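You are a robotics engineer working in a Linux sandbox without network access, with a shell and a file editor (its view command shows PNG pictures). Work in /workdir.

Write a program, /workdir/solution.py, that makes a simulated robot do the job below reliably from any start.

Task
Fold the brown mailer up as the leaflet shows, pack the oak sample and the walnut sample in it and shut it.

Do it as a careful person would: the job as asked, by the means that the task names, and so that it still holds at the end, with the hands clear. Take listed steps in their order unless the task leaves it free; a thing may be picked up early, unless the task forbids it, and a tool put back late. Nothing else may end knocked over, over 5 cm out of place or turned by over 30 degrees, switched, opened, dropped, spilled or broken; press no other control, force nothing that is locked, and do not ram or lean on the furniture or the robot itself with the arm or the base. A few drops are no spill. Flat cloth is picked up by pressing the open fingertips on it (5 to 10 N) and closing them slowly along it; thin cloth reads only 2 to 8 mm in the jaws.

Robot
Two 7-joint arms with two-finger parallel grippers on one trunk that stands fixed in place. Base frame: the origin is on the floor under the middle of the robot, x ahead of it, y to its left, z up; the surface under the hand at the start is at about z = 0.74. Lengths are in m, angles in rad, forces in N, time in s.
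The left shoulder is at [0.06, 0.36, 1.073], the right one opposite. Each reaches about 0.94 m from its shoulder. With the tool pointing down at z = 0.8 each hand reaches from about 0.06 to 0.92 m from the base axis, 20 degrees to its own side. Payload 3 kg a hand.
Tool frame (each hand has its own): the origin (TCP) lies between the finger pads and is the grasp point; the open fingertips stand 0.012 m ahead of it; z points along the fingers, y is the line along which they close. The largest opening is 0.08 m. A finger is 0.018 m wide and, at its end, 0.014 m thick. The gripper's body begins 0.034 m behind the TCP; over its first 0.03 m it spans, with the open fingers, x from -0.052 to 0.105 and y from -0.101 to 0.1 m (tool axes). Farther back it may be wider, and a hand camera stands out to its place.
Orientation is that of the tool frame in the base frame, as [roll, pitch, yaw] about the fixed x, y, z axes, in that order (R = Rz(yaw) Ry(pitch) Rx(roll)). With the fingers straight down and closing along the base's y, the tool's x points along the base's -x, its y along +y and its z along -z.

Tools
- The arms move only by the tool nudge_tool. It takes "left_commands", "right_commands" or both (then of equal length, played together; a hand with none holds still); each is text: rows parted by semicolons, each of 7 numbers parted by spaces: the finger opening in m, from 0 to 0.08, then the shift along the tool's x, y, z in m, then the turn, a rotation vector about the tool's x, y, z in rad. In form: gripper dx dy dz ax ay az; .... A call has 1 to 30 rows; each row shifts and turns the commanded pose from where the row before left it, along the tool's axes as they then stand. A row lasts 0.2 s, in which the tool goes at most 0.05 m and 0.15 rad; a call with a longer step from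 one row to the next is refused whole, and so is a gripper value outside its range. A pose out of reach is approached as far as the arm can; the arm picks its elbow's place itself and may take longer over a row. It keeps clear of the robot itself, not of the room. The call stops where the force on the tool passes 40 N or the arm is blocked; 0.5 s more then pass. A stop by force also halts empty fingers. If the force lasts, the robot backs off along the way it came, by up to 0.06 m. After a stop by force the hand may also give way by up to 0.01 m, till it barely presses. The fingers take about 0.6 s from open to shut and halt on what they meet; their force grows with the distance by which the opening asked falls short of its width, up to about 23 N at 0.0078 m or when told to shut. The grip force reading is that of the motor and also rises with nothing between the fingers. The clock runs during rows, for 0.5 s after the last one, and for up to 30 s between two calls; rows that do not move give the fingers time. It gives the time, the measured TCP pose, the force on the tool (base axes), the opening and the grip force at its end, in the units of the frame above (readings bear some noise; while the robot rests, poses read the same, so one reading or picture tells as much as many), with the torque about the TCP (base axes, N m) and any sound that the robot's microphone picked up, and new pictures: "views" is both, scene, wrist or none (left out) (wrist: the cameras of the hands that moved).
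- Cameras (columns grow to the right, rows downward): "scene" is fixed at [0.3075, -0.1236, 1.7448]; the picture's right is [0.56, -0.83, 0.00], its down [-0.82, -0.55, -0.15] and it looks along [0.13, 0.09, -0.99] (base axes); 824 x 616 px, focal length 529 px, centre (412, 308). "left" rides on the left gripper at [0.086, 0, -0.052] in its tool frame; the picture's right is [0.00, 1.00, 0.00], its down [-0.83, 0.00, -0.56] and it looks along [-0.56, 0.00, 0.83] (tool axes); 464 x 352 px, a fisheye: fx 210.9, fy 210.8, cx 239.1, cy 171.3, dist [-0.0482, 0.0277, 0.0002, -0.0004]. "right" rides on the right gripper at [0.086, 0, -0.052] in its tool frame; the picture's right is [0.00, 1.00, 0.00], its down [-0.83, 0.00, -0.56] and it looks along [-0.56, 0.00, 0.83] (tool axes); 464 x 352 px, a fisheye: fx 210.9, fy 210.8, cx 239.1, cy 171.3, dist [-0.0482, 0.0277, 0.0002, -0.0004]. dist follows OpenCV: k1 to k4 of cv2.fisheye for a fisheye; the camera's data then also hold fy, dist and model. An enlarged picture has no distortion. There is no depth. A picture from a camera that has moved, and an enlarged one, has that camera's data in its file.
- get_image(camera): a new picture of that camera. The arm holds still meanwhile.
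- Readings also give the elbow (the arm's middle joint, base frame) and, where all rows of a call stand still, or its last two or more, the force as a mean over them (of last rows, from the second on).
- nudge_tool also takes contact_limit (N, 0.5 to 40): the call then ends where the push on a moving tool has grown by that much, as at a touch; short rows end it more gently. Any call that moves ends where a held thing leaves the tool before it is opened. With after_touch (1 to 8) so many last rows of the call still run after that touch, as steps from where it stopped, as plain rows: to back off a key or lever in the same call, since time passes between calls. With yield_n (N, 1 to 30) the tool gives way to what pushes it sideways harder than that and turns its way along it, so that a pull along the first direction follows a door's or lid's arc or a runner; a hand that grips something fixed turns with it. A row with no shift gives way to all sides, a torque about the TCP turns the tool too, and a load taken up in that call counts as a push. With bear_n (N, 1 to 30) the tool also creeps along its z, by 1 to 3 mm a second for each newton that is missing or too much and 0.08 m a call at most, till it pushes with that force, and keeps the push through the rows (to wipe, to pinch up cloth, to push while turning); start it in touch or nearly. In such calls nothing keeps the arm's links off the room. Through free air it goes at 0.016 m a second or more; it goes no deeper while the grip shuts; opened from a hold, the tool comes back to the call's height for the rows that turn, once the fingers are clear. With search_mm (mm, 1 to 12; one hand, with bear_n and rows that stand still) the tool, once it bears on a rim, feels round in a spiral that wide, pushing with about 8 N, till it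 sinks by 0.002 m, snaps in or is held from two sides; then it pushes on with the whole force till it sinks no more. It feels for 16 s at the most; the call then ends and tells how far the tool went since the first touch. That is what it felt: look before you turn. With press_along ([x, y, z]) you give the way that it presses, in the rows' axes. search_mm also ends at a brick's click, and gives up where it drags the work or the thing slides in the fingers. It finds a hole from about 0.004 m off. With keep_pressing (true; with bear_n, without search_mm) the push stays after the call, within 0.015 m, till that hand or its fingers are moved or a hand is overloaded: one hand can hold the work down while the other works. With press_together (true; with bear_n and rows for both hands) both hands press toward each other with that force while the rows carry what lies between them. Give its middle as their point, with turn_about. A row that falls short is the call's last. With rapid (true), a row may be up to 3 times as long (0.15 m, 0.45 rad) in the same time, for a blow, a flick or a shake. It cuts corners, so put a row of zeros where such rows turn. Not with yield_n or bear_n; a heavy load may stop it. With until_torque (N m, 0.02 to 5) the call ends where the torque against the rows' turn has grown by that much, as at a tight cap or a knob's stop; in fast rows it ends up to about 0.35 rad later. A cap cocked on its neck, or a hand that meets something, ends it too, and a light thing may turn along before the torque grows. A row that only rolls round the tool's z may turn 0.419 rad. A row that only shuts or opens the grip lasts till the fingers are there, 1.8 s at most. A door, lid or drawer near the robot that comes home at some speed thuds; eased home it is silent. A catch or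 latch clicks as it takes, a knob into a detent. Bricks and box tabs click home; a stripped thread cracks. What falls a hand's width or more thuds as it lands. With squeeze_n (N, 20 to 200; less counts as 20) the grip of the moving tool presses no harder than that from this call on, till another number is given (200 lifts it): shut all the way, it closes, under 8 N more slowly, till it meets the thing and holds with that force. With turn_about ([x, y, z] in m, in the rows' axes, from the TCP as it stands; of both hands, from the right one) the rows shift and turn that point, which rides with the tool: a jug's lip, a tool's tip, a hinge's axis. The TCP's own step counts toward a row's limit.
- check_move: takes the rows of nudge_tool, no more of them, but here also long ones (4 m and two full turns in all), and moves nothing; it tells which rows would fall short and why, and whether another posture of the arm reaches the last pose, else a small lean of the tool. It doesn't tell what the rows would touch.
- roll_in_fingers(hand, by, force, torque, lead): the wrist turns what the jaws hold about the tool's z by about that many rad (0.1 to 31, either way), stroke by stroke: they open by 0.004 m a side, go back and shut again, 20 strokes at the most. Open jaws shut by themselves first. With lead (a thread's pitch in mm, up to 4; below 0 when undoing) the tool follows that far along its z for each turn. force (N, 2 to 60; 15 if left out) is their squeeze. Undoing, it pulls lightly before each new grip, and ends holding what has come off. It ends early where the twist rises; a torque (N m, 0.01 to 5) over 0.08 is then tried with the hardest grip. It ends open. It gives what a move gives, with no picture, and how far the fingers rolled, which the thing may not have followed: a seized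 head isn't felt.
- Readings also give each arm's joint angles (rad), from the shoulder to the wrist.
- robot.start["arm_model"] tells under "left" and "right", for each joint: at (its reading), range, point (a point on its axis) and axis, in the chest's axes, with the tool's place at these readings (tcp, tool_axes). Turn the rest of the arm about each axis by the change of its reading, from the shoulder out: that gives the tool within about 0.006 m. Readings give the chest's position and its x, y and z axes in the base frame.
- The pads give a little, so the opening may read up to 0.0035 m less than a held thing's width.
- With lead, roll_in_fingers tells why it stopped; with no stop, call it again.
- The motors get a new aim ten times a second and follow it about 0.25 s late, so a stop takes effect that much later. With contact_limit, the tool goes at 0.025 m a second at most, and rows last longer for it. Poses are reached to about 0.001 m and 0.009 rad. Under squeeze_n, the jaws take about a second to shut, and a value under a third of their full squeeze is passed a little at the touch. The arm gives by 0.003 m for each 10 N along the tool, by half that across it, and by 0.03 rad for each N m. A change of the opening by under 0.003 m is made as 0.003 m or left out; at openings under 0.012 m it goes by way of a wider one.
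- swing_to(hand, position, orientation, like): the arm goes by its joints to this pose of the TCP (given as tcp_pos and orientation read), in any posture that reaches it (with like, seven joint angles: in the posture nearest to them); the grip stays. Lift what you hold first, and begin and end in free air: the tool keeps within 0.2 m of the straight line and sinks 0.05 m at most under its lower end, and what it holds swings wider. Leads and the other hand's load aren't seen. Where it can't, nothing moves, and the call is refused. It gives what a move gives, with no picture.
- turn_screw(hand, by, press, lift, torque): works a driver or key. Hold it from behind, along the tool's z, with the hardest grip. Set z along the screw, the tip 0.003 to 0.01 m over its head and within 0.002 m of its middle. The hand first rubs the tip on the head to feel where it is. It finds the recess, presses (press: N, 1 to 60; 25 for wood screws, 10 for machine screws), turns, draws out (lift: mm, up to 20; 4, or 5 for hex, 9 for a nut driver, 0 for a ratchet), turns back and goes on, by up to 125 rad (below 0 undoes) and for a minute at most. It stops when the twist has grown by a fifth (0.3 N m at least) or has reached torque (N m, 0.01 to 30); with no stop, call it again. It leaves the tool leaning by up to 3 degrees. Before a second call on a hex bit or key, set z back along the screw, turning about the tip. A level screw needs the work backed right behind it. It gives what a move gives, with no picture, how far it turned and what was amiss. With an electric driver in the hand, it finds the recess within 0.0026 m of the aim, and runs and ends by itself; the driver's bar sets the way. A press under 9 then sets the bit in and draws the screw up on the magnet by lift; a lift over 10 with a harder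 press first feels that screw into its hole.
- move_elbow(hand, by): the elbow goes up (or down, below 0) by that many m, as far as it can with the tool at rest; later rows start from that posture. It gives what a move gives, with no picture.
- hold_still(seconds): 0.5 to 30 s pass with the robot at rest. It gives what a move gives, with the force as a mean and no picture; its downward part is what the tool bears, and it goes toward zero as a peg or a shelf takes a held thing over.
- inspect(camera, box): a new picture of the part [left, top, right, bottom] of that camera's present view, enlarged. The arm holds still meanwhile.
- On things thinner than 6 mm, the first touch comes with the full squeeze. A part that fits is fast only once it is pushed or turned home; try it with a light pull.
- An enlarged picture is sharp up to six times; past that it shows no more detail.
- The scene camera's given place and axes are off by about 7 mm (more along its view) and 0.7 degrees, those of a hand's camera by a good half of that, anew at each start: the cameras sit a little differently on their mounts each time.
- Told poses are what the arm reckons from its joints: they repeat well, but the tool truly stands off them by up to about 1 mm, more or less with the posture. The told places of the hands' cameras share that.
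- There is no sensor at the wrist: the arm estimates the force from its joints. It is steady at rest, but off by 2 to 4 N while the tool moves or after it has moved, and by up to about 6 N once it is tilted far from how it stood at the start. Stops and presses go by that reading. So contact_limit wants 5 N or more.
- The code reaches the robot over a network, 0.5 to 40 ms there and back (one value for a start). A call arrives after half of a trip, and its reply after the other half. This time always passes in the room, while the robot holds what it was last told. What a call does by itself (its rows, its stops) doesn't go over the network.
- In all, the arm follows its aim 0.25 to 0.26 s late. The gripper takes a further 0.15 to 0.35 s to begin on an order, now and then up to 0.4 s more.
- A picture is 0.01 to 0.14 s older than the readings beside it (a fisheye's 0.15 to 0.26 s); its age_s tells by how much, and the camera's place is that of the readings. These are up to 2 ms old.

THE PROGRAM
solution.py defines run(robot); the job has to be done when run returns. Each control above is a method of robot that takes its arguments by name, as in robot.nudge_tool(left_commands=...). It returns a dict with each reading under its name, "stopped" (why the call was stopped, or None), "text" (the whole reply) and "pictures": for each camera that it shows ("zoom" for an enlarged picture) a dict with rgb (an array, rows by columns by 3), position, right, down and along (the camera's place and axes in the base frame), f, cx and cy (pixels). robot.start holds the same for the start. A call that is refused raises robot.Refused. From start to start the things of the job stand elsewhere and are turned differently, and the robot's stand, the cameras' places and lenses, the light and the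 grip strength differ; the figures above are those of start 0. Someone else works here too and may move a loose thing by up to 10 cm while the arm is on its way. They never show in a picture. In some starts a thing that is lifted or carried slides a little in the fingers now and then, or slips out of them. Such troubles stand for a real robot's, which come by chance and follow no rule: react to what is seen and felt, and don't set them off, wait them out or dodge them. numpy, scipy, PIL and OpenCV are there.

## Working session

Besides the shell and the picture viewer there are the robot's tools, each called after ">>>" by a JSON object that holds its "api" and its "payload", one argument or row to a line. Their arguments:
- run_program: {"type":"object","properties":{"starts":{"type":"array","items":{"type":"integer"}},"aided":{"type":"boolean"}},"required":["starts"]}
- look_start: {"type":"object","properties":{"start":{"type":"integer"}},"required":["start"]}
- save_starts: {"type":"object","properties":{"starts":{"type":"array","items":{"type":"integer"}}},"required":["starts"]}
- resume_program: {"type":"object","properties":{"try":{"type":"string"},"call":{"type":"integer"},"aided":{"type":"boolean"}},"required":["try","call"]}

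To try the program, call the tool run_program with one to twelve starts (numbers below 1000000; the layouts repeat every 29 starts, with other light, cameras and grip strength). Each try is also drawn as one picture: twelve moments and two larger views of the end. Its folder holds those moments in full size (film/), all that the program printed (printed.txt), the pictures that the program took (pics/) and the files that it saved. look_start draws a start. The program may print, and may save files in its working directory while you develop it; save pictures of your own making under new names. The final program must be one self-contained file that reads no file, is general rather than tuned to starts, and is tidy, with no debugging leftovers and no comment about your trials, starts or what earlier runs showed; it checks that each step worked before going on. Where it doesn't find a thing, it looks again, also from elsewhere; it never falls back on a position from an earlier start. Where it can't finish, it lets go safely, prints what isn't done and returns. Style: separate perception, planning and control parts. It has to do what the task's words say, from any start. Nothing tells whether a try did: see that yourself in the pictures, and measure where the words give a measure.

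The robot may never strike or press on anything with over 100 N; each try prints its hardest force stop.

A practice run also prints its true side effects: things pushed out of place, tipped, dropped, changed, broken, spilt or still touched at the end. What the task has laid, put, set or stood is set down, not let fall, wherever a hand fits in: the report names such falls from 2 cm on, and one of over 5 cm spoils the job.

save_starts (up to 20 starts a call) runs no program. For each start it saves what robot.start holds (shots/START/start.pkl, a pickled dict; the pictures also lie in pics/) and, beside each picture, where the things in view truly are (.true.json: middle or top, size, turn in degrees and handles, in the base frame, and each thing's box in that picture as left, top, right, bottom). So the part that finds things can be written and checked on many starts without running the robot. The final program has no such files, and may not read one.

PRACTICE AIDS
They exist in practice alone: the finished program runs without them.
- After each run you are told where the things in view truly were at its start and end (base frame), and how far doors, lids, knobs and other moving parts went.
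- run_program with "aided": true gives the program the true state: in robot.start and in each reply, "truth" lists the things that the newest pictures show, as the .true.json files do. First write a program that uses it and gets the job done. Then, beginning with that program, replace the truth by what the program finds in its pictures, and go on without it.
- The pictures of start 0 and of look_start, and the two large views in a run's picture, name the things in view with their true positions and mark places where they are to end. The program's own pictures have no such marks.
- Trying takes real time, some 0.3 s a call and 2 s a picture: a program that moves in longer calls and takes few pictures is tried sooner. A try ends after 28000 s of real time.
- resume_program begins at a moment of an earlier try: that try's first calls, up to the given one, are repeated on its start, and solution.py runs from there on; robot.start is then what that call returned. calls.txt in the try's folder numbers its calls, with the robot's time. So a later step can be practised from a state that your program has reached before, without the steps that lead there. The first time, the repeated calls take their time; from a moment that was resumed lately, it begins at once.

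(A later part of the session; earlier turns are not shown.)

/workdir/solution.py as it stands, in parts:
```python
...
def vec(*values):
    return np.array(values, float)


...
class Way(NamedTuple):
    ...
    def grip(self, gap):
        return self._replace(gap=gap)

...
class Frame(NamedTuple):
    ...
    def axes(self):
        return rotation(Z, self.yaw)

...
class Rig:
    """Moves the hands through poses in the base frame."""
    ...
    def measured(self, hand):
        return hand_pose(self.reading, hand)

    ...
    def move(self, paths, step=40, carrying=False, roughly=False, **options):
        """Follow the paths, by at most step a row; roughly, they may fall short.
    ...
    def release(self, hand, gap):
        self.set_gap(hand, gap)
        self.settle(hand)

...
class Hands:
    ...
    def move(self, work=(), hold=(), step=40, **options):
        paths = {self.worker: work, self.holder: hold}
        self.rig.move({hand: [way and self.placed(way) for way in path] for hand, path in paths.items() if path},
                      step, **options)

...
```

View /workdir/dev/m.png

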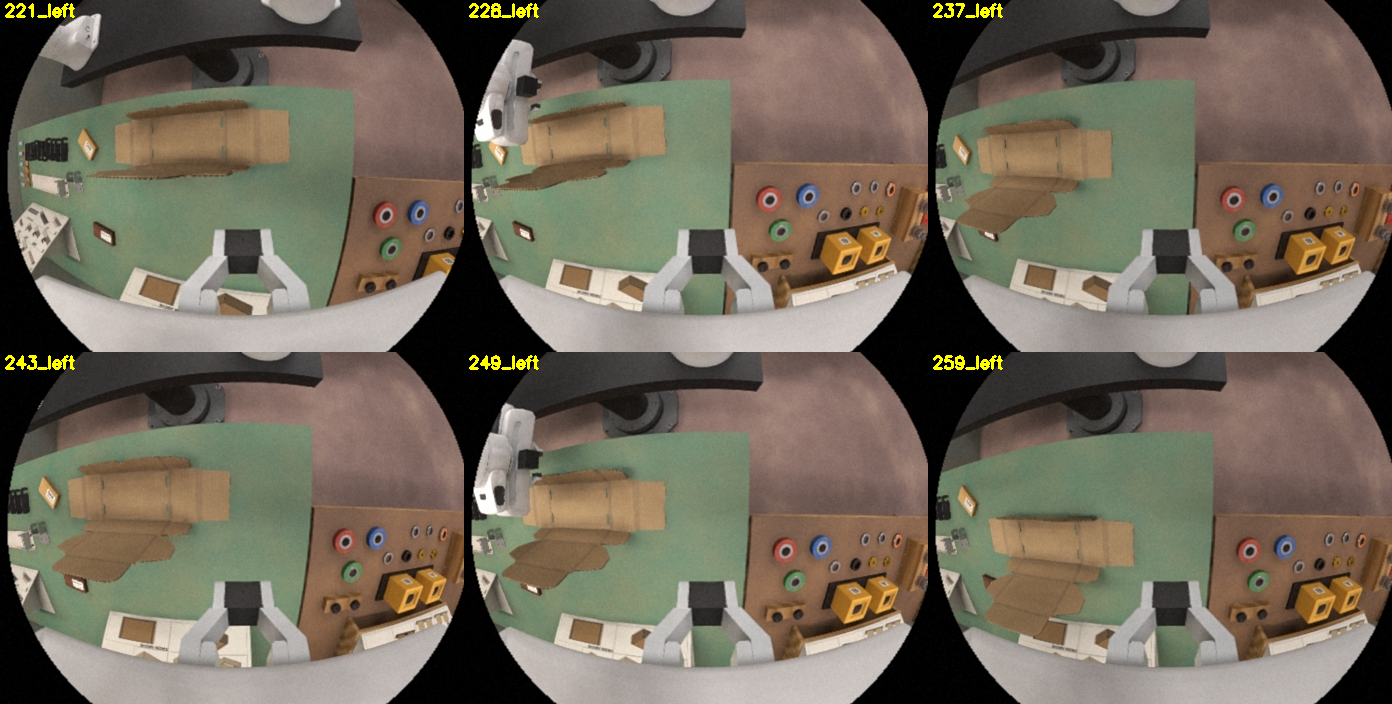

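>>> {"api": "run_program", "payload": {
  "starts": [584,586,590,593,594,595,597,607,608]
}}

```text
start 584: the program ran to its end; ended at 777 s after 445 calls; force stops 0; side effects: none; picture: runs/106_start584/film.png
truly, at the start (base frame, m): brown mailer middle [0.438, 0.207, 0.741], turned -100.0 degrees; oak sample middle [0.367, -0.238, 0.748], turned 33.0 degrees; brown mailer inside top [0.442, 0.207, 0.743], turned -100.0 degrees; walnut sample middle [0.626, -0.066, 0.748], turned -103.0 degrees; brown mailer left back ear middle [0.542, 0.306, 0.741], turned to 0.0 degrees (shut 90.0, open 0.0); brown mailer left wall top middle [0.464, 0.363, 0.741], turned to 0.0 degrees (shut 90.0, open 0.0); brown mailer left outer wall middle [0.459, 0.33, 0.741], turned to -0.0 degrees (shut 90.0, open 0.0); brown mailer left inner wall middle [0.47, 0.396, 0.741], turned to 0.0 degrees (shut 90.0, open 0.0); brown mailer left lid wing middle [0.626, 0.281, 0.741], turned to 0.0 degrees (shut 90.0, open 0.0); brown mailer left front ear middle [0.373, 0.335, 0.741], turned to -0.0 degrees (shut 90.0, open 0.0); brown mailer back wall middle [0.524, 0.193, 0.741], turned to -0.0 degrees (shut 90.0, open 0.0); end bracket middle [0.525, -0.288, 0.757], turned 5.0 degrees; brown mailer lid middle [0.608, 0.178, 0.741], turned to -0.0 degrees (shut 90.0, open 0.0); brown mailer right inner wall middle [0.405, 0.019, 0.741], turned to 0.0 degrees (shut 90.0, open 0.0); brown mailer front wall middle [0.352, 0.222, 0.741], turned to 0.0 degrees (shut 90.0, open 0.0); brown mailer right back ear middle [0.503, 0.08, 0.741], turned to 0.0 degrees (shut 90.0, open 0.0)
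truly, at the end (base frame, m): brown mailer right wall top middle [0.498, -0.031, 0.803], turned to 88.5 degrees (shut 90.0, open 0.0); brown mailer right lid wing middle [0.5, -0.023, 0.778], turned to 89.0 degrees (shut 90.0, open 0.0); brown mailer right outer wall middle [0.498, -0.034, 0.772], turned to 89.5 degrees (shut 90.0, open 0.0); brown mailer right inner wall middle [0.499, -0.027, 0.773], turned to 90.8 degrees (shut 90.0, open 0.0); brown mailer left wall top middle [0.52, 0.148, 0.803], turned to 88.8 degrees (shut 90.0, open 0.0); brown mailer lid middle [0.51, 0.058, 0.8], turned to 91.3 degrees (shut 90.0, open 0.0); mailer leaflet middle [0.858, 0.076, 0.873], turned -92.0 degrees; brown mailer left lid wing middle [0.52, 0.14, 0.778], turned to 89.2 degrees (shut 90.0, open 0.0); brown mailer left outer wall middle [0.521, 0.151, 0.772], turned to 89.5 degrees (shut 90.0, open 0.0); brown mailer front wall middle [0.453, 0.066, 0.772], turned to 89.3 degrees (shut 90.0, open 0.0); brown mailer left inner wall middle [0.52, 0.144, 0.773], turned to 90.5 degrees (shut 90.0, open 0.0); brown mailer back wall middle [0.565, 0.052, 0.772], turned to 91.1 degrees (shut 90.0, open 0.0); end bracket middle [0.525, -0.288, 0.757], turned 5.0 degrees; chain link middle [0.413, -0.375, 0.757], turned 0.0 degrees
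truly, parts that move: brown mailer left back ear turns from 90 (shut) to 0 (open) degrees: 0 at the start, -14.3 to 141.5 on the way, 89.5 at the end; brown mailer left wall top turns from 90 (shut) to 0 (open) degrees: 0 at the start, -0.3 to 98.5 on the way, 88.8 at the end; brown mailer left outer wall turns from 90 (shut) to 0 (open) degrees: -0 at the start, -0 to 90.4 on the way, 89.5 at the end; brown mailer left inner wall turns from 90 (shut) to 0 (open) degrees: 0 at the start, 0 to 107.2 on the way, 90.5 at the end; brown mailer left lid wing turns from 90 (shut) to 0 (open) degrees: 0 at the start, 0 to 150.5 on the way, 89.2 at the end; brown mailer left front ear turns from 90 (shut) to 0 (open) degrees: -0 at the start, -16.7 to 147.1 on the way, 89.5 at the end; brown mailer back wall turns from 90 (shut) to 0 (open) degrees: -0 at the start, -0 to 142.9 on the way, 91.1 at the end; brown mailer lid turns from 90 (shut) to 0 (open) degrees: -0 at the start, -0 to 91.4 on the way, 91.3 at the end
The samples are packed and the mailer is shut.

start 586: the program ran to its end; ended at 764 s after 423 calls; force stops 0; side effects: none; picture: runs/106_start586/film.png
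truly, at the start (base frame, m): brown mailer middle [0.532, 0.086, 0.741], turned -64.0 degrees; oak sample middle [0.425, -0.201, 0.748], turned -39.0 degrees; brown mailer inside top [0.536, 0.088, 0.743], turned -64.0 degrees; walnut sample middle [0.717, -0.251, 0.748], turned 143.0 degrees; brown mailer left back ear middle [0.56, 0.227, 0.741], turned to 0.0 degrees (shut 90.0, open 0.0); brown mailer left wall top middle [0.464, 0.228, 0.741], turned to 0.0 degrees (shut 90.0, open 0.0); brown mailer left outer wall middle [0.479, 0.198, 0.741], turned to -0.0 degrees (shut 90.0, open 0.0); brown mailer left inner wall middle [0.45, 0.258, 0.741], turned to 0.0 degrees (shut 90.0, open 0.0); brown mailer left lid wing middle [0.643, 0.255, 0.741], turned to 0.0 degrees (shut 90.0, open 0.0); brown mailer left front ear middle [0.405, 0.153, 0.741], turned to -0.0 degrees (shut 90.0, open 0.0); brown mailer back wall middle [0.611, 0.124, 0.741], turned to -0.0 degrees (shut 90.0, open 0.0); brown mailer lid middle [0.688, 0.161, 0.741], turned to -0.0 degrees (shut 90.0, open 0.0); brown mailer front wall middle [0.454, 0.048, 0.741], turned to 0.0 degrees (shut 90.0, open 0.0); end bracket middle [0.575, -0.388, 0.757], turned 5.0 degrees; chain link middle [0.463, -0.475, 0.757], turned 0.0 degrees; brown mailer tuck flap middle [0.762, 0.196, 0.741], turned to -0.0 degrees (shut 90.0, open 0.0)
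truly, at the end (base frame, m): brown mailer right wall top middle [0.521, -0.032, 0.803], turned to 88.0 degrees (shut 90.0, open 0.0); brown mailer right lid wing middle [0.522, -0.024, 0.778], turned to 89.9 degrees (shut 90.0, open 0.0); brown mailer right outer wall middle [0.521, -0.035, 0.772], turned to 89.5 degrees (shut 90.0, open 0.0); brown mailer right inner wall middle [0.521, -0.028, 0.773], turned to 91.3 degrees (shut 90.0, open 0.0); brown mailer left wall top middle [0.528, 0.148, 0.803], turned to 88.8 degrees (shut 90.0, open 0.0); brown mailer lid middle [0.525, 0.058, 0.8], turned to 91.4 degrees (shut 90.0, open 0.0); brown mailer left lid wing middle [0.528, 0.14, 0.778], turned to 89.3 degrees (shut 90.0, open 0.0); brown mailer left outer wall middle [0.528, 0.152, 0.772], turned to 89.5 degrees (shut 90.0, open 0.0); brown mailer front wall middle [0.467, 0.06, 0.772], turned to 89.3 degrees (shut 90.0, open 0.0); brown mailer left inner wall middle [0.527, 0.145, 0.773], turned to 90.5 degrees (shut 90.0, open 0.0); brown mailer tuck flap middle [0.47, 0.06, 0.771], turned to 88.2 degrees (shut 90.0, open 0.0); brown mailer back wall middle [0.58, 0.056, 0.772], turned to 91.0 degrees (shut 90.0, open 0.0); knurled screw middle [0.768, 0.493, 0.764], turned 90.0 degrees; mailer leaflet middle [0.903, -0.006, 0.873], turned -96.0 degrees; red sanding drum middle [0.593, 0.493, 0.75], turned 90.0 degrees; end bracket middle [0.575, -0.388, 0.757], turned 5.0 degrees
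truly, parts that move: brown mailer left back ear turns from 90 (shut) to 0 (open) degrees: 0 at the start, -14.5 to 141.2 on the way, 89.5 at the end; brown mailer left wall top turns from 90 (shut) to 0 (open) degrees: 0 at the start, -0.4 to 98.1 on the way, 88.8 at the end; brown mailer left outer wall turns from 90 (shut) to 0 (open) degrees: -0 at the start, -0 to 90 on the way, 89.5 at the end; brown mailer left inner wall turns from 90 (shut) to 0 (open) degrees: 0 at the start, 0 to 104.6 on the way, 90.5 at the end; brown mailer left lid wing turns from 90 (shut) to 0 (open) degrees: 0 at the start, -0.3 to 150.7 on the way, 89.3 at the end; brown mailer left front ear turns from 90 (shut) to 0 (open) degrees: -0 at the start, -13 to 145 on the way, 89.5 at the end; brown mailer back wall turns from 90 (shut) to 0 (open) degrees: -0 at the start, -0 to 143 on the way, 91 at the end; brown mailer lid turns from 90 (shut) to 0 (open) degrees: -0 at the start, -0 to 91.4 on the way, 91.4 at the end
The samples are packed and the mailer is shut.

start 590: the program ran to its end; ended at 908 s after 542 calls; force stops 0; side effects: none; picture: runs/106_start590/film.png
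truly, at the start (base frame, m): brown mailer middle [0.418, 0.173, 0.741], turned -87.0 degrees; oak sample middle [0.544, -0.087, 0.748], turned -79.0 degrees; brown mailer inside top [0.422, 0.173, 0.743], turned -87.0 degrees; walnut sample middle [0.442, -0.185, 0.748], turned 109.0 degrees; brown mailer left back ear middle [0.497, 0.293, 0.741], turned to 0.0 degrees (shut 90.0, open 0.0); brown mailer left outer wall middle [0.411, 0.297, 0.741], turned to -0.0 degrees (shut 90.0, open 0.0); brown mailer left wall top middle [0.409, 0.331, 0.741], turned to 0.0 degrees (shut 90.0, open 0.0); brown mailer left inner wall middle [0.407, 0.364, 0.741], turned to 0.0 degrees (shut 90.0, open 0.0); brown mailer left lid wing middle [0.585, 0.287, 0.741], turned to 0.0 degrees (shut 90.0, open 0.0); brown mailer left front ear middle [0.326, 0.283, 0.741], turned to -0.0 degrees (shut 90.0, open 0.0); brown mailer back wall middle [0.505, 0.178, 0.741], turned to -0.0 degrees (shut 90.0, open 0.0); end bracket middle [0.525, -0.338, 0.757], turned 5.0 degrees; brown mailer lid middle [0.59, 0.183, 0.741], turned to -0.0 degrees (shut 90.0, open 0.0); brown mailer front wall middle [0.331, 0.168, 0.741], turned to 0.0 degrees (shut 90.0, open 0.0); red sanding drum middle [0.543, 0.543, 0.75], turned 90.0 degrees; brown mailer tuck flap middle [0.672, 0.187, 0.741], turned to -0.0 degrees (shut 90.0, open 0.0)
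truly, at the end (base frame, m): brown mailer right wall top middle [0.526, -0.011, 0.803], turned to 88.4 degrees (shut 90.0, open 0.0); brown mailer right lid wing middle [0.527, -0.003, 0.778], turned to 89.4 degrees (shut 90.0, open 0.0); brown mailer right outer wall middle [0.526, -0.015, 0.772], turned to 89.5 degrees (shut 90.0, open 0.0); brown mailer right inner wall middle [0.526, -0.007, 0.773], turned to 91.0 degrees (shut 90.0, open 0.0); brown mailer left wall top middle [0.528, 0.169, 0.803], turned to 89.0 degrees (shut 90.0, open 0.0); brown mailer lid middle [0.528, 0.079, 0.8], turned to 91.3 degrees (shut 90.0, open 0.0); brown mailer left lid wing middle [0.529, 0.161, 0.778], turned to 89.0 degrees (shut 90.0, open 0.0); brown mailer left outer wall middle [0.528, 0.172, 0.772], turned to 89.5 degrees (shut 90.0, open 0.0); brown mailer left inner wall middle [0.528, 0.165, 0.773], turned to 90.3 degrees (shut 90.0, open 0.0); brown mailer front wall middle [0.47, 0.08, 0.772], turned to 89.3 degrees (shut 90.0, open 0.0); mailer leaflet middle [0.861, 0.085, 0.873], turned -88.0 degrees; brown mailer tuck flap middle [0.473, 0.08, 0.771], turned to 88.2 degrees (shut 90.0, open 0.0); brown mailer back wall middle [0.583, 0.078, 0.772], turned to 91.1 degrees (shut 90.0, open 0.0); end bracket middle [0.525, -0.338, 0.757], turned 5.0 degrees; knurled screw middle [0.718, 0.543, 0.764], turned 90.0 degrees; screw stand middle [0.718, 0.573, 0.753], turned -90.0 degrees
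truly, parts that move: brown mailer left back ear turns from 90 (shut) to 0 (open) degrees: 0 at the start, -17.2 to 143.3 on the way, 89.5 at the end; brown mailer left outer wall turns from 90 (shut) to 0 (open) degrees: -0 at the start, -0 to 90.4 on the way, 89.5 at the end; brown mailer left wall top turns from 90 (shut) to 0 (open) degrees: 0 at the start, -0.3 to 99.1 on the way, 89 at the end; brown mailer left inner wall turns from 90 (shut) to 0 (open) degrees: 0 at the start, 0 to 107.9 on the way, 90.3 at the end; brown mailer left lid wing turns from 90 (shut) to 0 (open) degrees: 0 at the start, 0 to 150.8 on the way, 89 at the end; brown mailer left front ear turns from 90 (shut) to 0 (open) degrees: -0 at the start, -12.2 to 143.9 on the way, 89.5 at the end; brown mailer back wall turns from 90 (shut) to 0 (open) degrees: -0 at the start, -0 to 143.8 on the way, 91.1 at the end; brown mailer lid turns from 90 (shut) to 0 (open) degrees: -0 at the start, -0 to 91.3 on the way, 91.3 at the end
Could not pack the second sample: stopped in row 7 (right hand): the held thing left the tool; the commanded pose is now the measured one
The samples are packed and the mailer is shut.

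start 593: the program ran to its end; ended at 787 s after 462 calls; force stops 0; side effects: none; picture: runs/106_start593/film.png
truly, at the start (base frame, m): brown mailer middle [0.418, 0.098, 0.741], turned -102.0 degrees; oak sample middle [0.418, -0.187, 0.748], turned -9.0 degrees; brown mailer inside top [0.422, 0.097, 0.743], turned -102.0 degrees; walnut sample middle [0.632, -0.148, 0.748], turned -121.0 degrees; brown mailer left back ear middle [0.525, 0.193, 0.741], turned to 0.0 degrees (shut 90.0, open 0.0); brown mailer left lid wing middle [0.609, 0.165, 0.741], turned to 0.0 degrees (shut 90.0, open 0.0); brown mailer left wall top middle [0.45, 0.253, 0.741], turned to 0.0 degrees (shut 90.0, open 0.0); brown mailer left inner wall middle [0.457, 0.285, 0.741], turned to 0.0 degrees (shut 90.0, open 0.0); brown mailer left outer wall middle [0.443, 0.22, 0.741], turned to -0.0 degrees (shut 90.0, open 0.0); end bracket middle [0.525, -0.338, 0.757], turned 5.0 degrees; brown mailer back wall middle [0.503, 0.08, 0.741], turned to -0.0 degrees (shut 90.0, open 0.0); brown mailer lid middle [0.586, 0.063, 0.741], turned to -0.0 degrees (shut 90.0, open 0.0); mailer leaflet middle [0.863, 0.198, 0.873], turned -93.0 degrees; brown mailer left front ear middle [0.358, 0.228, 0.741], turned to -0.0 degrees (shut 90.0, open 0.0); brown mailer tuck flap middle [0.666, 0.046, 0.741], turned to -0.0 degrees (shut 90.0, open 0.0); chain link middle [0.413, -0.425, 0.757], turned 0.0 degrees
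truly, at the end (base frame, m): brown mailer right wall top middle [0.525, -0.023, 0.803], turned to 88.6 degrees (shut 90.0, open 0.0); mailer leaflet middle [0.863, 0.198, 0.873], turned -93.0 degrees; brown mailer right lid wing middle [0.526, -0.015, 0.778], turned to 89.5 degrees (shut 90.0, open 0.0); brown mailer right outer wall middle [0.525, -0.026, 0.772], turned to 89.5 degrees (shut 90.0, open 0.0); brown mailer right inner wall middle [0.525, -0.019, 0.773], turned to 90.7 degrees (shut 90.0, open 0.0); brown mailer left wall top middle [0.529, 0.158, 0.803], turned to 89.3 degrees (shut 90.0, open 0.0); brown mailer lid middle [0.527, 0.068, 0.8], turned to 91.4 degrees (shut 90.0, open 0.0); brown mailer left lid wing middle [0.53, 0.15, 0.778], turned to 89.3 degrees (shut 90.0, open 0.0); brown mailer left outer wall middle [0.529, 0.161, 0.772], turned to 89.5 degrees (shut 90.0, open 0.0); brown mailer front wall middle [0.47, 0.069, 0.772], turned to 89.3 degrees (shut 90.0, open 0.0); brown mailer left inner wall middle [0.529, 0.154, 0.773], turned to 90.0 degrees (shut 90.0, open 0.0); brown mailer back wall middle [0.583, 0.066, 0.772], turned to 91.1 degrees (shut 90.0, open 0.0); end bracket middle [0.525, -0.338, 0.757], turned 5.0 degrees; knurled screw middle [0.718, 0.543, 0.764], turned 90.0 degrees; chain link middle [0.413, -0.425, 0.757], turned 0.0 degrees; screw stand middle [0.718, 0.573, 0.753], turned -90.0 degrees
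truly, parts that move: brown mailer left back ear turns from 90 (shut) to 0 (open) degrees: 0 at the start, -16.9 to 142.6 on the way, 89.5 at the end; brown mailer left lid wing turns from 90 (shut) to 0 (open) degrees: 0 at the start, -0.6 to 150.7 on the way, 89.3 at the end; brown mailer left wall top turns from 90 (shut) to 0 (open) degrees: 0 at the start, -0.3 to 99 on the way, 89.3 at the end; brown mailer left inner wall turns from 90 (shut) to 0 (open) degrees: 0 at the start, 0 to 107 on the way, 90 at the end; brown mailer left outer wall turns from 90 (shut) to 0 (open) degrees: -0 at the start, -0 to 90.3 on the way, 89.5 at the end; brown mailer back wall turns from 90 (shut) to 0 (open) degrees: -0 at the start, -0 to 143.8 on the way, 91.1 at the end; brown mailer lid turns from 90 (shut) to 0 (open) degrees: -0 at the start, -0 to 91.4 on the way, 91.4 at the end; brown mailer left front ear turns from 90 (shut) to 0 (open) degrees: -0 at the start, -16.7 to 145.4 on the way, 89.5 at the end
Could not make room on the bench: the sample has moved
The samples are packed and the mailer is shut.

start 594: the program ran to its end; ended at 735 s after 399 calls; force stops 0; side effects: none; picture: runs/106_start594/film.png
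truly, at the start (base frame, m): brown mailer middle [0.436, 0.095, 0.741], turned -50.0 degrees; oak sample middle [0.383, -0.239, 0.748], turned 177.0 degrees; brown mailer inside top [0.439, 0.097, 0.743], turned -50.0 degrees; walnut sample middle [0.598, -0.225, 0.748], turned -90.0 degrees; brown mailer tuck flap middle [0.63, 0.259, 0.741], turned to -0.0 degrees (shut 90.0, open 0.0); brown mailer lid middle [0.568, 0.206, 0.741], turned to -0.0 degrees (shut 90.0, open 0.0); brown mailer left lid wing middle [0.501, 0.286, 0.741], turned to 0.0 degrees (shut 90.0, open 0.0); brown mailer back wall middle [0.502, 0.151, 0.741], turned to -0.0 degrees (shut 90.0, open 0.0); brown mailer right lid wing middle [0.635, 0.127, 0.741], turned to 0.0 degrees (shut 90.0, open 0.0); brown mailer left back ear middle [0.427, 0.238, 0.741], turned to 0.0 degrees (shut 90.0, open 0.0); brown mailer right back ear middle [0.575, 0.062, 0.741], turned to 0.0 degrees (shut 90.0, open 0.0); knurled screw middle [0.668, 0.493, 0.764], turned 90.0 degrees; end bracket middle [0.475, -0.388, 0.757], turned 5.0 degrees; mailer leaflet middle [0.806, 0.046, 0.873], turned -93.0 degrees; brown mailer left outer wall middle [0.356, 0.19, 0.741], turned to -0.0 degrees (shut 90.0, open 0.0); red sanding drum middle [0.493, 0.493, 0.75], turned 90.0 degrees
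truly, at the end (base frame, m): brown mailer right wall top middle [0.5, -0.031, 0.803], turned to 88.4 degrees (shut 90.0, open 0.0); brown mailer right lid wing middle [0.5, -0.023, 0.778], turned to 90.1 degrees (shut 90.0, open 0.0); brown mailer right outer wall middle [0.5, -0.035, 0.772], turned to 89.5 degrees (shut 90.0, open 0.0); brown mailer right inner wall middle [0.5, -0.027, 0.773], turned to 90.9 degrees (shut 90.0, open 0.0); brown mailer left wall top middle [0.493, 0.149, 0.803], turned to 88.9 degrees (shut 90.0, open 0.0); brown mailer lid middle [0.497, 0.059, 0.8], turned to 91.4 degrees (shut 90.0, open 0.0); brown mailer left lid wing middle [0.494, 0.141, 0.778], turned to 90.3 degrees (shut 90.0, open 0.0); brown mailer left outer wall middle [0.493, 0.152, 0.772], turned to 89.5 degrees (shut 90.0, open 0.0); brown mailer left inner wall middle [0.493, 0.145, 0.773], turned to 90.4 degrees (shut 90.0, open 0.0); brown mailer front wall middle [0.44, 0.057, 0.772], turned to 89.3 degrees (shut 90.0, open 0.0); brown mailer tuck flap middle [0.443, 0.057, 0.771], turned to 88.2 degrees (shut 90.0, open 0.0); mailer leaflet middle [0.809, 0.045, 0.873], turned -93.0 degrees; brown mailer back wall middle [0.552, 0.061, 0.772], turned to 91.0 degrees (shut 90.0, open 0.0); end bracket middle [0.475, -0.388, 0.757], turned 5.0 degrees; screw stand middle [0.668, 0.523, 0.753], turned -90.0 degrees; red sanding drum middle [0.493, 0.493, 0.75], turned 90.0 degrees
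truly, parts that move: brown mailer tuck flap turns from 90 (shut) to 0 (open) degrees: -0 at the start, -16.8 to 118.4 on the way, 88.2 at the end; brown mailer lid turns from 90 (shut) to 0 (open) degrees: -0 at the start, -0 to 91.4 on the way, 91.4 at the end; brown mailer left lid wing turns from 90 (shut) to 0 (open) degrees: 0 at the start, 0 to 152.1 on the way, 90.3 at the end; brown mailer back wall turns from 90 (shut) to 0 (open) degrees: -0 at the start, -0 to 143.9 on the way, 91 at the end; brown mailer right lid wing turns from 90 (shut) to 0 (open) degrees: 0 at the start, 0 to 152.2 on the way, 90.1 at the end; brown mailer left back ear turns from 90 (shut) to 0 (open) degrees: 0 at the start, -17.4 to 140.7 on the way, 89.5 at the end; brown mailer right back ear turns from 90 (shut) to 0 (open) degrees: 0 at the start, -17.4 to 143.4 on the way, 89.5 at the end; brown mailer left outer wall turns from 90 (shut) to 0 (open) degrees: -0 at the start, -0 to 90.4 on the way, 89.5 at the end
The samples are packed and the mailer is shut.

start 595: the program ran to its end; ended at 438 s after 291 calls; force stops 2, the hardest at 40 N; side effects: none; picture: runs/106_start595/film.png
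truly, at the start (base frame, m): brown mailer middle [0.388, 0.165, 0.741], turned -82.0 degrees; oak sample middle [0.39, -0.14, 0.748], turned -173.0 degrees; brown mailer inside top [0.392, 0.165, 0.743], turned -82.0 degrees; walnut sample middle [0.553, -0.064, 0.748], turned 14.0 degrees; brown mailer left lid wing middle [0.544, 0.293, 0.741], turned to 0.0 degrees (shut 90.0, open 0.0); brown mailer lid middle [0.559, 0.19, 0.741], turned to -0.0 degrees (shut 90.0, open 0.0); brown mailer left back ear middle [0.456, 0.291, 0.741], turned to 0.0 degrees (shut 90.0, open 0.0); brown mailer back wall middle [0.474, 0.177, 0.741], turned to -0.0 degrees (shut 90.0, open 0.0); brown mailer tuck flap middle [0.639, 0.202, 0.741], turned to -0.0 degrees (shut 90.0, open 0.0); mailer leaflet middle [0.813, 0.047, 0.873], turned -93.0 degrees; brown mailer left outer wall middle [0.37, 0.287, 0.741], turned to -0.0 degrees (shut 90.0, open 0.0); brown mailer right lid wing middle [0.575, 0.087, 0.741], turned to 0.0 degrees (shut 90.0, open 0.0); brown mailer left wall top middle [0.365, 0.321, 0.741], turned to 0.0 degrees (shut 90.0, open 0.0); brown mailer right back ear middle [0.49, 0.064, 0.741], turned to 0.0 degrees (shut 90.0, open 0.0); brown mailer left inner wall middle [0.36, 0.354, 0.741], turned to 0.0 degrees (shut 90.0, open 0.0); end bracket middle [0.475, -0.338, 0.757], turned 5.0 degrees
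truly, at the end (base frame, m): brown mailer middle [0.324, -0.17, 0.754], turned -88.0 degrees; oak sample middle [0.395, -0.236, 0.748], turned -174.0 degrees; brown mailer inside top [0.328, -0.17, 0.756], turned -88.0 degrees; walnut sample middle [0.609, -0.235, 0.748], turned 14.0 degrees; brown mailer tuck flap middle [0.401, -0.15, 0.95], turned to 2.4 degrees (shut 90.0, open 0.0); brown mailer lid middle [0.397, -0.157, 0.868], turned to 9.4 degrees (shut 90.0, open 0.0); brown mailer left lid wing middle [0.394, -0.053, 0.86], turned to -0.1 degrees (shut 90.0, open 0.0); brown mailer right lid wing middle [0.401, -0.261, 0.878], turned to -0.0 degrees (shut 90.0, open 0.0); brown mailer back wall middle [0.387, -0.165, 0.784], turned to 76.3 degrees (shut 90.0, open 0.0); brown mailer left back ear middle [0.384, -0.051, 0.772], turned to -3.5 degrees (shut 90.0, open 0.0); brown mailer right back ear middle [0.392, -0.279, 0.793], turned to -4.0 degrees (shut 90.0, open 0.0); brown mailer front wall middle [0.256, -0.17, 0.782], turned to 68.5 degrees (shut 90.0, open 0.0); brown mailer left outer wall middle [0.319, -0.046, 0.744], turned to 2.0 degrees (shut 90.0, open 0.0); brown mailer right outer wall middle [0.328, -0.293, 0.765], turned to -0.1 degrees (shut 90.0, open 0.0); brown mailer left front ear middle [0.25, -0.056, 0.77], turned to -4.6 degrees (shut 90.0, open 0.0); brown mailer right front ear middle [0.258, -0.284, 0.79], turned to -4.6 degrees (shut 90.0, open 0.0)
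truly, parts that move: brown mailer left lid wing turns from 90 (shut) to 0 (open) degrees: 0 at the start, -0.1 to 0 on the way, -0.1 at the end; brown mailer lid turns from 90 (shut) to 0 (open) degrees: -0 at the start, -0 to 25 on the way, 9.4 at the end; brown mailer left back ear turns from 90 (shut) to 0 (open) degrees: 0 at the start, -17.8 to 0 on the way, -3.5 at the end; brown mailer back wall turns from 90 (shut) to 0 (open) degrees: -0 at the start, -0 to 144.1 on the way, 76.3 at the end; brown mailer tuck flap turns from 90 (shut) to 0 (open) degrees: -0 at the start, -17.5 to 43.6 on the way, 2.4 at the end; brown mailer left outer wall turns from 90 (shut) to 0 (open) degrees: -0 at the start, -0 to 2 on the way, 2 at the end; brown mailer right lid wing turns from 90 (shut) to 0 (open) degrees: 0 at the start, 0 to 0.1 on the way, -0 at the end; brown mailer left wall top turns from 90 (shut) to 0 (open) degrees: 0 at the start, 0 to 1.3 on the way, 1.3 at the end
Could not make room on the bench: the sample has moved
Could not fold the front wall: the front wall stands at 15 degrees
Could not fold the right ears: the mailer did not come along
Could not fold the right ears: the mailer did not come along
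Could not fold the right ears: stopped in row 9 (left hand): the force on the tool passed its limit at 40 N (the readings are from after the stop) (hand on the other arm); the commanded pose is now the measured one
Could not fold the right ears: the robot refused: it found no way there; nothing moved
Could not fold the right ears: the robot refused: it found no way there; nothing moved
Not done: fold the right ears; fold the left ears; roll the right wall in; roll the left wall in; pack the first sample; pack the second sample; fold the right wing; fold the left wing; shut the lid

start 597: the program ran to its end; ended at 791 s after 445 calls; force stops 0; side effects: none; picture: runs/106_start597/film.png
truly, at the start (base frame, m): brown mailer middle [0.44, 0.095, 0.741], turned -25.0 degrees; oak sample middle [0.319, -0.216, 0.748], turned -35.0 degrees; brown mailer inside top [0.442, 0.098, 0.743], turned -25.0 degrees; walnut sample middle [0.461, -0.228, 0.748], turned 96.0 degrees; end bracket middle [0.475, -0.388, 0.757], turned 5.0 degrees; brown mailer right lid wing middle [0.607, 0.208, 0.741], turned to 0.0 degrees (shut 90.0, open 0.0); brown mailer tuck flap middle [0.546, 0.325, 0.741], turned to -0.0 degrees (shut 90.0, open 0.0); brown mailer lid middle [0.512, 0.251, 0.741], turned to -0.0 degrees (shut 90.0, open 0.0); chain link middle [0.363, -0.475, 0.757], turned 0.0 degrees; brown mailer right back ear middle [0.58, 0.124, 0.741], turned to 0.0 degrees (shut 90.0, open 0.0); brown mailer back wall middle [0.477, 0.174, 0.741], turned to -0.0 degrees (shut 90.0, open 0.0); mailer leaflet middle [0.82, 0.108, 0.873], turned -91.0 degrees; brown mailer left lid wing middle [0.418, 0.295, 0.741], turned to 0.0 degrees (shut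 90.0, open 0.0); knurled screw middle [0.668, 0.493, 0.764], turned 90.0 degrees; brown mailer right front ear middle [0.509, -0.031, 0.741], turned to -0.0 degrees (shut 90.0, open 0.0); brown mailer right outer wall middle [0.553, 0.043, 0.741], turned to -0.0 degrees (shut 90.0, open 0.0)
truly, at the end (base frame, m): brown mailer middle [0.515, 0.068, 0.741], turned -90.0 degrees; brown mailer right wall top middle [0.515, -0.022, 0.803], turned to 88.4 degrees (shut 90.0, open 0.0); brown mailer right lid wing middle [0.516, -0.014, 0.778], turned to 90.5 degrees (shut 90.0, open 0.0); brown mailer right outer wall middle [0.515, -0.025, 0.772], turned to 89.5 degrees (shut 90.0, open 0.0); brown mailer right inner wall middle [0.515, -0.018, 0.773], turned to 90.9 degrees (shut 90.0, open 0.0); brown mailer left wall top middle [0.515, 0.158, 0.803], turned to 89.2 degrees (shut 90.0, open 0.0); mailer leaflet middle [0.82, 0.108, 0.873], turned -91.0 degrees; brown mailer lid middle [0.515, 0.068, 0.8], turned to 91.4 degrees (shut 90.0, open 0.0); brown mailer left lid wing middle [0.515, 0.15, 0.778], turned to 89.5 degrees (shut 90.0, open 0.0); brown mailer left outer wall middle [0.514, 0.162, 0.772], turned to 89.5 degrees (shut 90.0, open 0.0); brown mailer left inner wall middle [0.515, 0.155, 0.773], turned to 90.1 degrees (shut 90.0, open 0.0); brown mailer front wall middle [0.458, 0.068, 0.772], turned to 89.3 degrees (shut 90.0, open 0.0); brown mailer back wall middle [0.571, 0.068, 0.772], turned to 91.0 degrees (shut 90.0, open 0.0); knurled screw middle [0.668, 0.493, 0.764], turned 90.0 degrees; screw stand middle [0.668, 0.523, 0.753], turned -90.0 degrees; knurled screw middle [0.668, 0.553, 0.764], turned 90.0 degrees
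truly, parts that move: brown mailer right lid wing turns from 90 (shut) to 0 (open) degrees: 0 at the start, 0 to 152.5 on the way, 90.5 at the end; brown mailer tuck flap turns from 90 (shut) to 0 (open) degrees: -0 at the start, -16.5 to 118.3 on the way, 88.2 at the end; brown mailer lid turns from 90 (shut) to 0 (open) degrees: -0 at the start, -0 to 91.4 on the way, 91.4 at the end; brown mailer right back ear turns from 90 (shut) to 0 (open) degrees: 0 at the start, -16.2 to 141.4 on the way, 89.5 at the end; brown mailer back wall turns from 90 (shut) to 0 (open) degrees: -0 at the start, -0 to 143.5 on the way, 91 at the end; brown mailer left lid wing turns from 90 (shut) to 0 (open) degrees: 0 at the start, 0 to 150.9 on the way, 89.5 at the end; brown mailer right front ear turns from 90 (shut) to 0 (open) degrees: -0 at the start, -13.4 to 146.8 on the way, 89.5 at the end; brown mailer right outer wall turns from 90 (shut) to 0 (open) degrees: -0 at the start, -0.8 to 90.5 on the way, 89.5 at the end
The samples are packed and the mailer is shut.

start 607: the program ran to its end; ended at 779 s after 445 calls; force stops 0; side effects: none; picture: runs/106_start607/film.png
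truly, at the start (base frame, m): brown mailer middle [0.437, 0.245, 0.741], turned -61.0 degrees; oak sample middle [0.388, -0.192, 0.748], turned -150.0 degrees; brown mailer inside top [0.44, 0.247, 0.743], turned -61.0 degrees; walnut sample middle [0.453, -0.084, 0.748], turned -170.0 degrees; brown mailer right inner wall middle [0.529, 0.078, 0.741], turned to 0.0 degrees (shut 90.0, open 0.0); brown mailer right wall top middle [0.513, 0.107, 0.741], turned to 0.0 degrees (shut 90.0, open 0.0); brown mailer right front ear middle [0.417, 0.103, 0.741], turned to -0.0 degrees (shut 90.0, open 0.0); end bracket middle [0.525, -0.238, 0.757], turned 5.0 degrees; brown mailer right outer wall middle [0.496, 0.137, 0.741], turned to -0.0 degrees (shut 90.0, open 0.0); brown mailer lid middle [0.587, 0.329, 0.741], turned to -0.0 degrees (shut 90.0, open 0.0); brown mailer left lid wing middle [0.537, 0.42, 0.741], turned to 0.0 degrees (shut 90.0, open 0.0); brown mailer back wall middle [0.513, 0.287, 0.741], turned to -0.0 degrees (shut 90.0, open 0.0); brown mailer tuck flap middle [0.659, 0.368, 0.741], turned to -0.0 degrees (shut 90.0, open 0.0); brown mailer left back ear middle [0.456, 0.387, 0.741], turned to 0.0 degrees (shut 90.0, open 0.0); brown mailer right back ear middle [0.567, 0.186, 0.741], turned to 0.0 degrees (shut 90.0, open 0.0); brown mailer right lid wing middle [0.639, 0.237, 0.741], turned to 0.0 degrees (shut 90.0, open 0.0)
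truly, at the end (base frame, m): brown mailer right wall top middle [0.507, 0.01, 0.803], turned to 88.6 degrees (shut 90.0, open 0.0); mailer leaflet middle [0.877, 0.205, 0.873], turned -90.0 degrees; brown mailer right lid wing middle [0.509, 0.018, 0.778], turned to 89.7 degrees (shut 90.0, open 0.0); brown mailer right outer wall middle [0.507, 0.007, 0.772], turned to 89.5 degrees (shut 90.0, open 0.0); brown mailer right inner wall middle [0.507, 0.014, 0.773], turned to 90.7 degrees (shut 90.0, open 0.0); brown mailer left wall top middle [0.528, 0.189, 0.803], turned to 89.9 degrees (shut 90.0, open 0.0); brown mailer lid middle [0.518, 0.1, 0.8], turned to 91.3 degrees (shut 90.0, open 0.0); brown mailer left lid wing middle [0.527, 0.182, 0.778], turned to 89.0 degrees (shut 90.0, open 0.0); brown mailer left outer wall middle [0.528, 0.193, 0.772], turned to 89.5 degrees (shut 90.0, open 0.0); brown mailer left inner wall middle [0.527, 0.186, 0.773], turned to 89.4 degrees (shut 90.0, open 0.0); brown mailer front wall middle [0.461, 0.106, 0.772], turned to 89.3 degrees (shut 90.0, open 0.0); end bracket middle [0.525, -0.238, 0.757], turned 5.0 degrees; brown mailer back wall middle [0.573, 0.093, 0.772], turned to 91.1 degrees (shut 90.0, open 0.0); chain link middle [0.414, -0.327, 0.757], turned 2.0 degrees
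truly, parts that move: brown mailer right inner wall turns from 90 (shut) to 0 (open) degrees: 0 at the start, 0 to 105.1 on the way, 90.7 at the end; brown mailer right wall top turns from 90 (shut) to 0 (open) degrees: 0 at the start, -0.3 to 94.7 on the way, 88.6 at the end; brown mailer right front ear turns from 90 (shut) to 0 (open) degrees: -0 at the start, -13.8 to 144 on the way, 89.5 at the end; brown mailer right outer wall turns from 90 (shut) to 0 (open) degrees: -0 at the start, -0.9 to 90.4 on the way, 89.5 at the end; brown mailer lid turns from 90 (shut) to 0 (open) degrees: -0 at the start, -0 to 91.3 on the way, 91.3 at the end; brown mailer left lid wing turns from 90 (shut) to 0 (open) degrees: 0 at the start, -0.1 to 150.7 on the way, 89 at the end; brown mailer back wall turns from 90 (shut) to 0 (open) degrees: -0 at the start, -0 to 143.1 on the way, 91.1 at the end; brown mailer tuck flap turns from 90 (shut) to 0 (open) degrees: -0 at the start, -19.8 to 115.7 on the way, 88.2 at the end
The samples are packed and the mailer is shut.

start 608: the program ran to its end; ended at 771 s after 423 calls; force stops 0; side effects: none; picture: runs/106_start608/film.png
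truly, at the start (base frame, m): brown mailer middle [0.389, 0.046, 0.741], turned -94.0 degrees; oak sample middle [0.554, -0.238, 0.748], turned 164.0 degrees; brown mailer inside top [0.393, 0.046, 0.743], turned -94.0 degrees; walnut sample middle [0.504, -0.154, 0.748], turned 174.0 degrees; brown mailer left back ear middle [0.482, 0.155, 0.741], turned to 0.0 degrees (shut 90.0, open 0.0); brown mailer left lid wing middle [0.569, 0.138, 0.741], turned to 0.0 degrees (shut 90.0, open 0.0); brown mailer left inner wall middle [0.403, 0.237, 0.741], turned to 0.0 degrees (shut 90.0, open 0.0); brown mailer left wall top middle [0.4, 0.204, 0.741], turned to 0.0 degrees (shut 90.0, open 0.0); brown mailer left outer wall middle [0.398, 0.17, 0.741], turned to -0.0 degrees (shut 90.0, open 0.0); brown mailer back wall middle [0.475, 0.04, 0.741], turned to -0.0 degrees (shut 90.0, open 0.0); brown mailer lid middle [0.561, 0.034, 0.741], turned to -0.0 degrees (shut 90.0, open 0.0); end bracket middle [0.475, -0.388, 0.757], turned 5.0 degrees; brown mailer tuck flap middle [0.642, 0.028, 0.741], turned to -0.0 degrees (shut 90.0, open 0.0); brown mailer left front ear middle [0.312, 0.167, 0.741], turned to -0.0 degrees (shut 90.0, open 0.0); brown mailer right lid wing middle [0.553, -0.071, 0.741], turned to 0.0 degrees (shut 90.0, open 0.0); brown mailer right back ear middle [0.465, -0.074, 0.741], turned to 0.0 degrees (shut 90.0, open 0.0)
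truly, at the end (base frame, m): brown mailer right wall top middle [0.498, -0.028, 0.803], turned to 89.1 degrees (shut 90.0, open 0.0); brown mailer right lid wing middle [0.499, -0.019, 0.778], turned to 91.0 degrees (shut 90.0, open 0.0); brown mailer right outer wall middle [0.498, -0.031, 0.772], turned to 89.5 degrees (shut 90.0, open 0.0); brown mailer right inner wall middle [0.498, -0.024, 0.773], turned to 90.2 degrees (shut 90.0, open 0.0); brown mailer left wall top middle [0.511, 0.152, 0.803], turned to 89.2 degrees (shut 90.0, open 0.0); brown mailer lid middle [0.505, 0.062, 0.8], turned to 91.3 degrees (shut 90.0, open 0.0); brown mailer left lid wing middle [0.511, 0.144, 0.778], turned to 89.8 degrees (shut 90.0, open 0.0); brown mailer left outer wall middle [0.512, 0.155, 0.772], turned to 89.5 degrees (shut 90.0, open 0.0); brown mailer left inner wall middle [0.511, 0.148, 0.773], turned to 90.1 degrees (shut 90.0, open 0.0); brown mailer front wall middle [0.448, 0.066, 0.772], turned to 89.3 degrees (shut 90.0, open 0.0); brown mailer tuck flap middle [0.451, 0.066, 0.771], turned to 88.3 degrees (shut 90.0, open 0.0); brown mailer back wall middle [0.56, 0.058, 0.772], turned to 91.1 degrees (shut 90.0, open 0.0); mailer leaflet middle [0.805, -0.002, 0.873], turned -94.0 degrees; knurled screw middle [0.668, 0.493, 0.764], turned 90.0 degrees; end bracket middle [0.475, -0.388, 0.757], turned 5.0 degrees; screw stand middle [0.668, 0.523, 0.753], turned -90.0 degrees
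truly, parts that move: brown mailer left back ear turns from 90 (shut) to 0 (open) degrees: 0 at the start, -16.2 to 143.2 on the way, 89.5 at the end; brown mailer left lid wing turns from 90 (shut) to 0 (open) degrees: 0 at the start, 0 to 151.5 on the way, 89.8 at the end; brown mailer left inner wall turns from 90 (shut) to 0 (open) degrees: 0 at the start, 0 to 103.7 on the way, 90.1 at the end; brown mailer left wall top turns from 90 (shut) to 0 (open) degrees: 0 at the start, -0.4 to 99.2 on the way, 89.2 at the end; brown mailer left outer wall turns from 90 (shut) to 0 (open) degrees: -0 at the start, -0.1 to 90.4 on the way, 89.5 at the end; brown mailer back wall turns from 90 (shut) to 0 (open) degrees: -0 at the start, -0 to 143.5 on the way, 91.1 at the end; brown mailer lid turns from 90 (shut) to 0 (open) degrees: -0 at the start, -0 to 91.3 on the way, 91.3 at the end; brown mailer tuck flap turns from 90 (shut) to 0 (open) degrees: -0 at the start, -20.1 to 117.3 on the way, 88.3 at the end
The samples are packed and the mailer is shut.
```

```bash
cd /workdir/runs/106_start595 && ls pics | grep png | tail -26 | tr '\n' ' '; echo; awk '$1>195{printf "%s:%s:%s ", $1,$2,substr($4,1,1)}' calls.txt; cd pics; python3 - <<'EOF'
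import cv2,numpy as np,glob
n=sorted(glob.glob('*_left.png'))[-12:-3]
ims=[cv2.imread(k)[20:330,20:450] for k in n]
for k,i in zip(n,ims): cv2.putText(i,k,(4,16),0,.55,(0,255,255),2)
cv2.imwrite('/workdir/dev/m.png',np.vstack([np.hstack(ims[:3]),np.hstack(ims[3:6]),np.hstack(ims[6:])]))
EOF
```

```text
225_left.png 226_right.png 237_left.png 238_right.png 244_left.png 245_right.png 266_left.png 267_right.png 272_left.png 273_right.png 282_left.png 283_right.png 287_left.png 288_right.png 294_left.png 295_right.png 303_left.png 304_right.png 308_left.png 309_right.png 316_left.png 317_right.png 324_left.png 325_right.png 333_left.png 334_right.png 
196:274.1:n 197:277.8:n 198:280.3:n 199:281.6:n 200:284.4:n 201:285.4:h 202:285.4:g 203:285.4:g 204:287.4:s 205:291.1:s 206:293.8:n 207:294.9:h 208:294.9:g 209:294.9:g 210:297.4:n 211:298.9:n 212:302.9:n 213:306.4:n 214:308.1:n 215:313.1:n 216:315.0:n 217:317.4:n 218:320.7:n 219:326.7:n 220:330.0:n 221:332.1:n 222:340.7:h 223:344.4:n 224:345.2:n 225:348.5:n 226:349.5:h 227:349.5:g 228:349.6:g 229:351.9:s 230:356.6:s 231:358.7:n 232:359.8:h 233:359.8:g 234:359.8:g 235:361.8:n 236:363.5:n 237:367.9:n 238:369.6:n 239:371.1:n 240:373.6:n 241:374.6:h 242:374.7:g 243:374.7:g 244:377.9:s 245:379.3:s 246:380.3:h 247:380.3:g 248:380.4:g 249:382.6:s 250:385.4:s 251:387.6:n 252:388.6:h 253:388.6:g 254:388.6:g 255:390.7:n 256:392.4:n 257:395.6:n 258:397.3:n 259:398.7:n 260:401.2:n 261:402.2:h 262:402.3:g 263:402.3:g 264:405.5:s 265:406.5:s 266:407.5:h 267:407.6:g 268:407.6:g 269:410.2:s 270:414.8:n 271:419.1:s 272:419.9:s 273:421.0:h 274:421.0:g 275:421.0:g 276:423.6:s 277:425.6:n 278:427.2:s 279:428.6:s 280:429.6:h 281:429.7:g 282:429.7:g 283:431.0:s 284:433.7:n 285:435.3:s 286:437.4:s 287:438.4:h 288:438.4:g 289:438.4:g 
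```

View /workdir/dev/m.png

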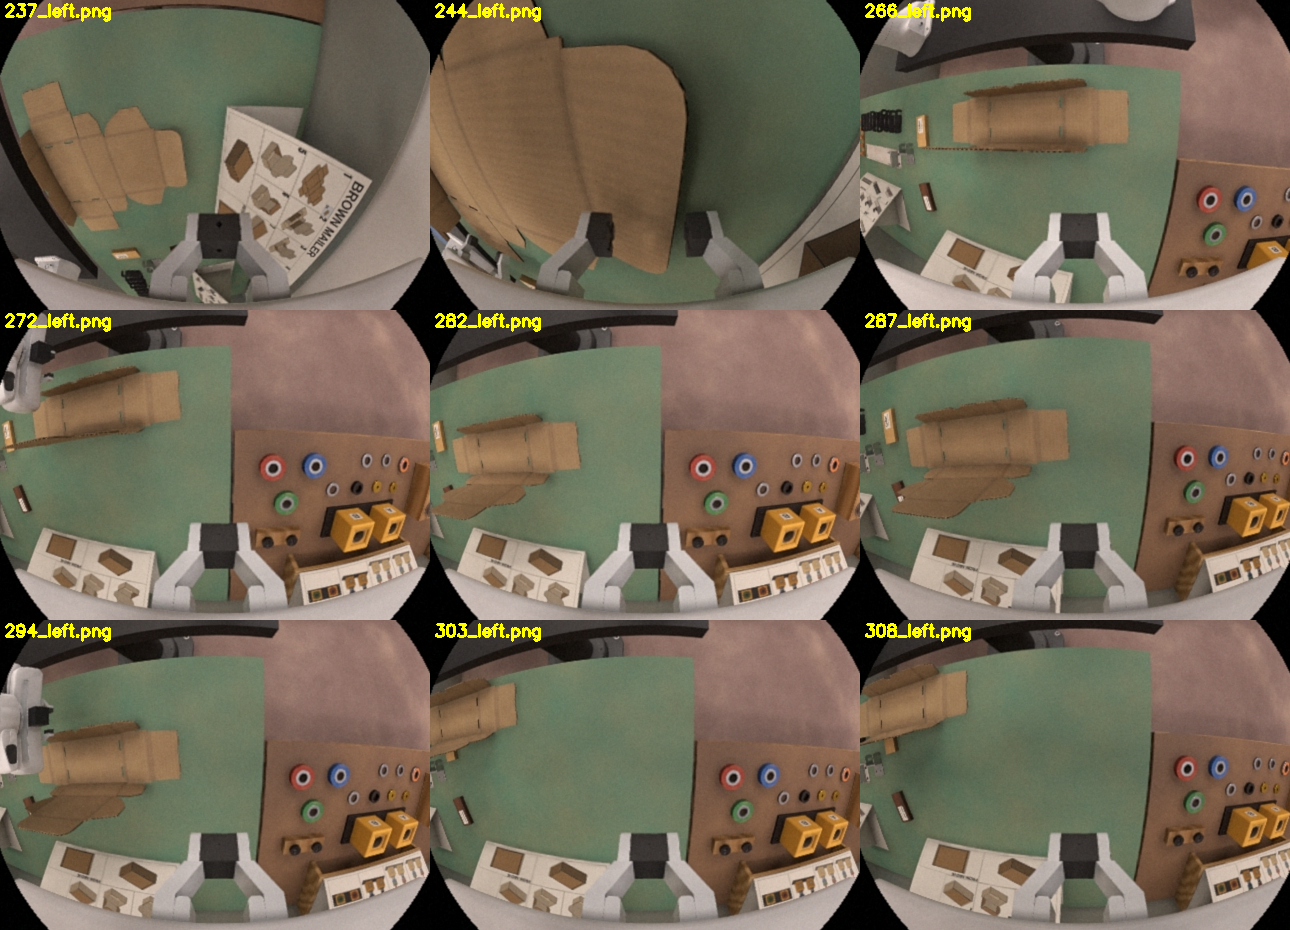

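```bash
cd /workdir && cat > dev/probe.py <<'EOF'


_run = run
def run(robot):
    np.set_printoptions(precision=1, suppress=True, linewidth=200)
    rig = Rig(robot)
    def show(tag):
        t = {}
        for c in ('right', 'left', 'scene'):
            r = robot.get_image(camera=c); q = r.get('truth') or []
            q = q.get('things', q) if isinstance(q, dict) else q
            t.update({a['name']: a for a in q})
        m = t.get('brown mailer', {}); w = t.get('brown mailer front wall', {})
        h = rig.measured('right')
        print(tag, 'tip', h.tip, 'gap %.1f' % h.gap, 'F', np.array(rig.reading['right_force']), 'grip', rig.reading['right_finger_force'], '| mailer', m.get('centre'), m.get('yaw'), m.get('tilt'), 'fw', w.get('now'), w.get('centre'), rig.reading['stopped'], [l for l in rig.reading['text'].splitlines() if l.startswith('heard')])
        return m
    m = show('start')
    print(rig.measured('right').axes.round(2).tolist())
    rig.aim['right'] = rig.aim['right'].grip(0)
    V = vec(1, 0, 0)
    rig.release('right', 36); show('released')
    a = rig.aim['right']
    for k in range(1, 7):
        rig.move({'right': [a._replace(tip=a.tip + (42 * Z - 5 * V) * k / 6)]}); show('up %d' % k)
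    rig.move({'right': [a._replace(tip=a.tip + 70 * Z - 50 * V)]}); show('back')
EOF
cat dev/final_105.py dev/probe.py > solution.py
```

```text
(no output)
```

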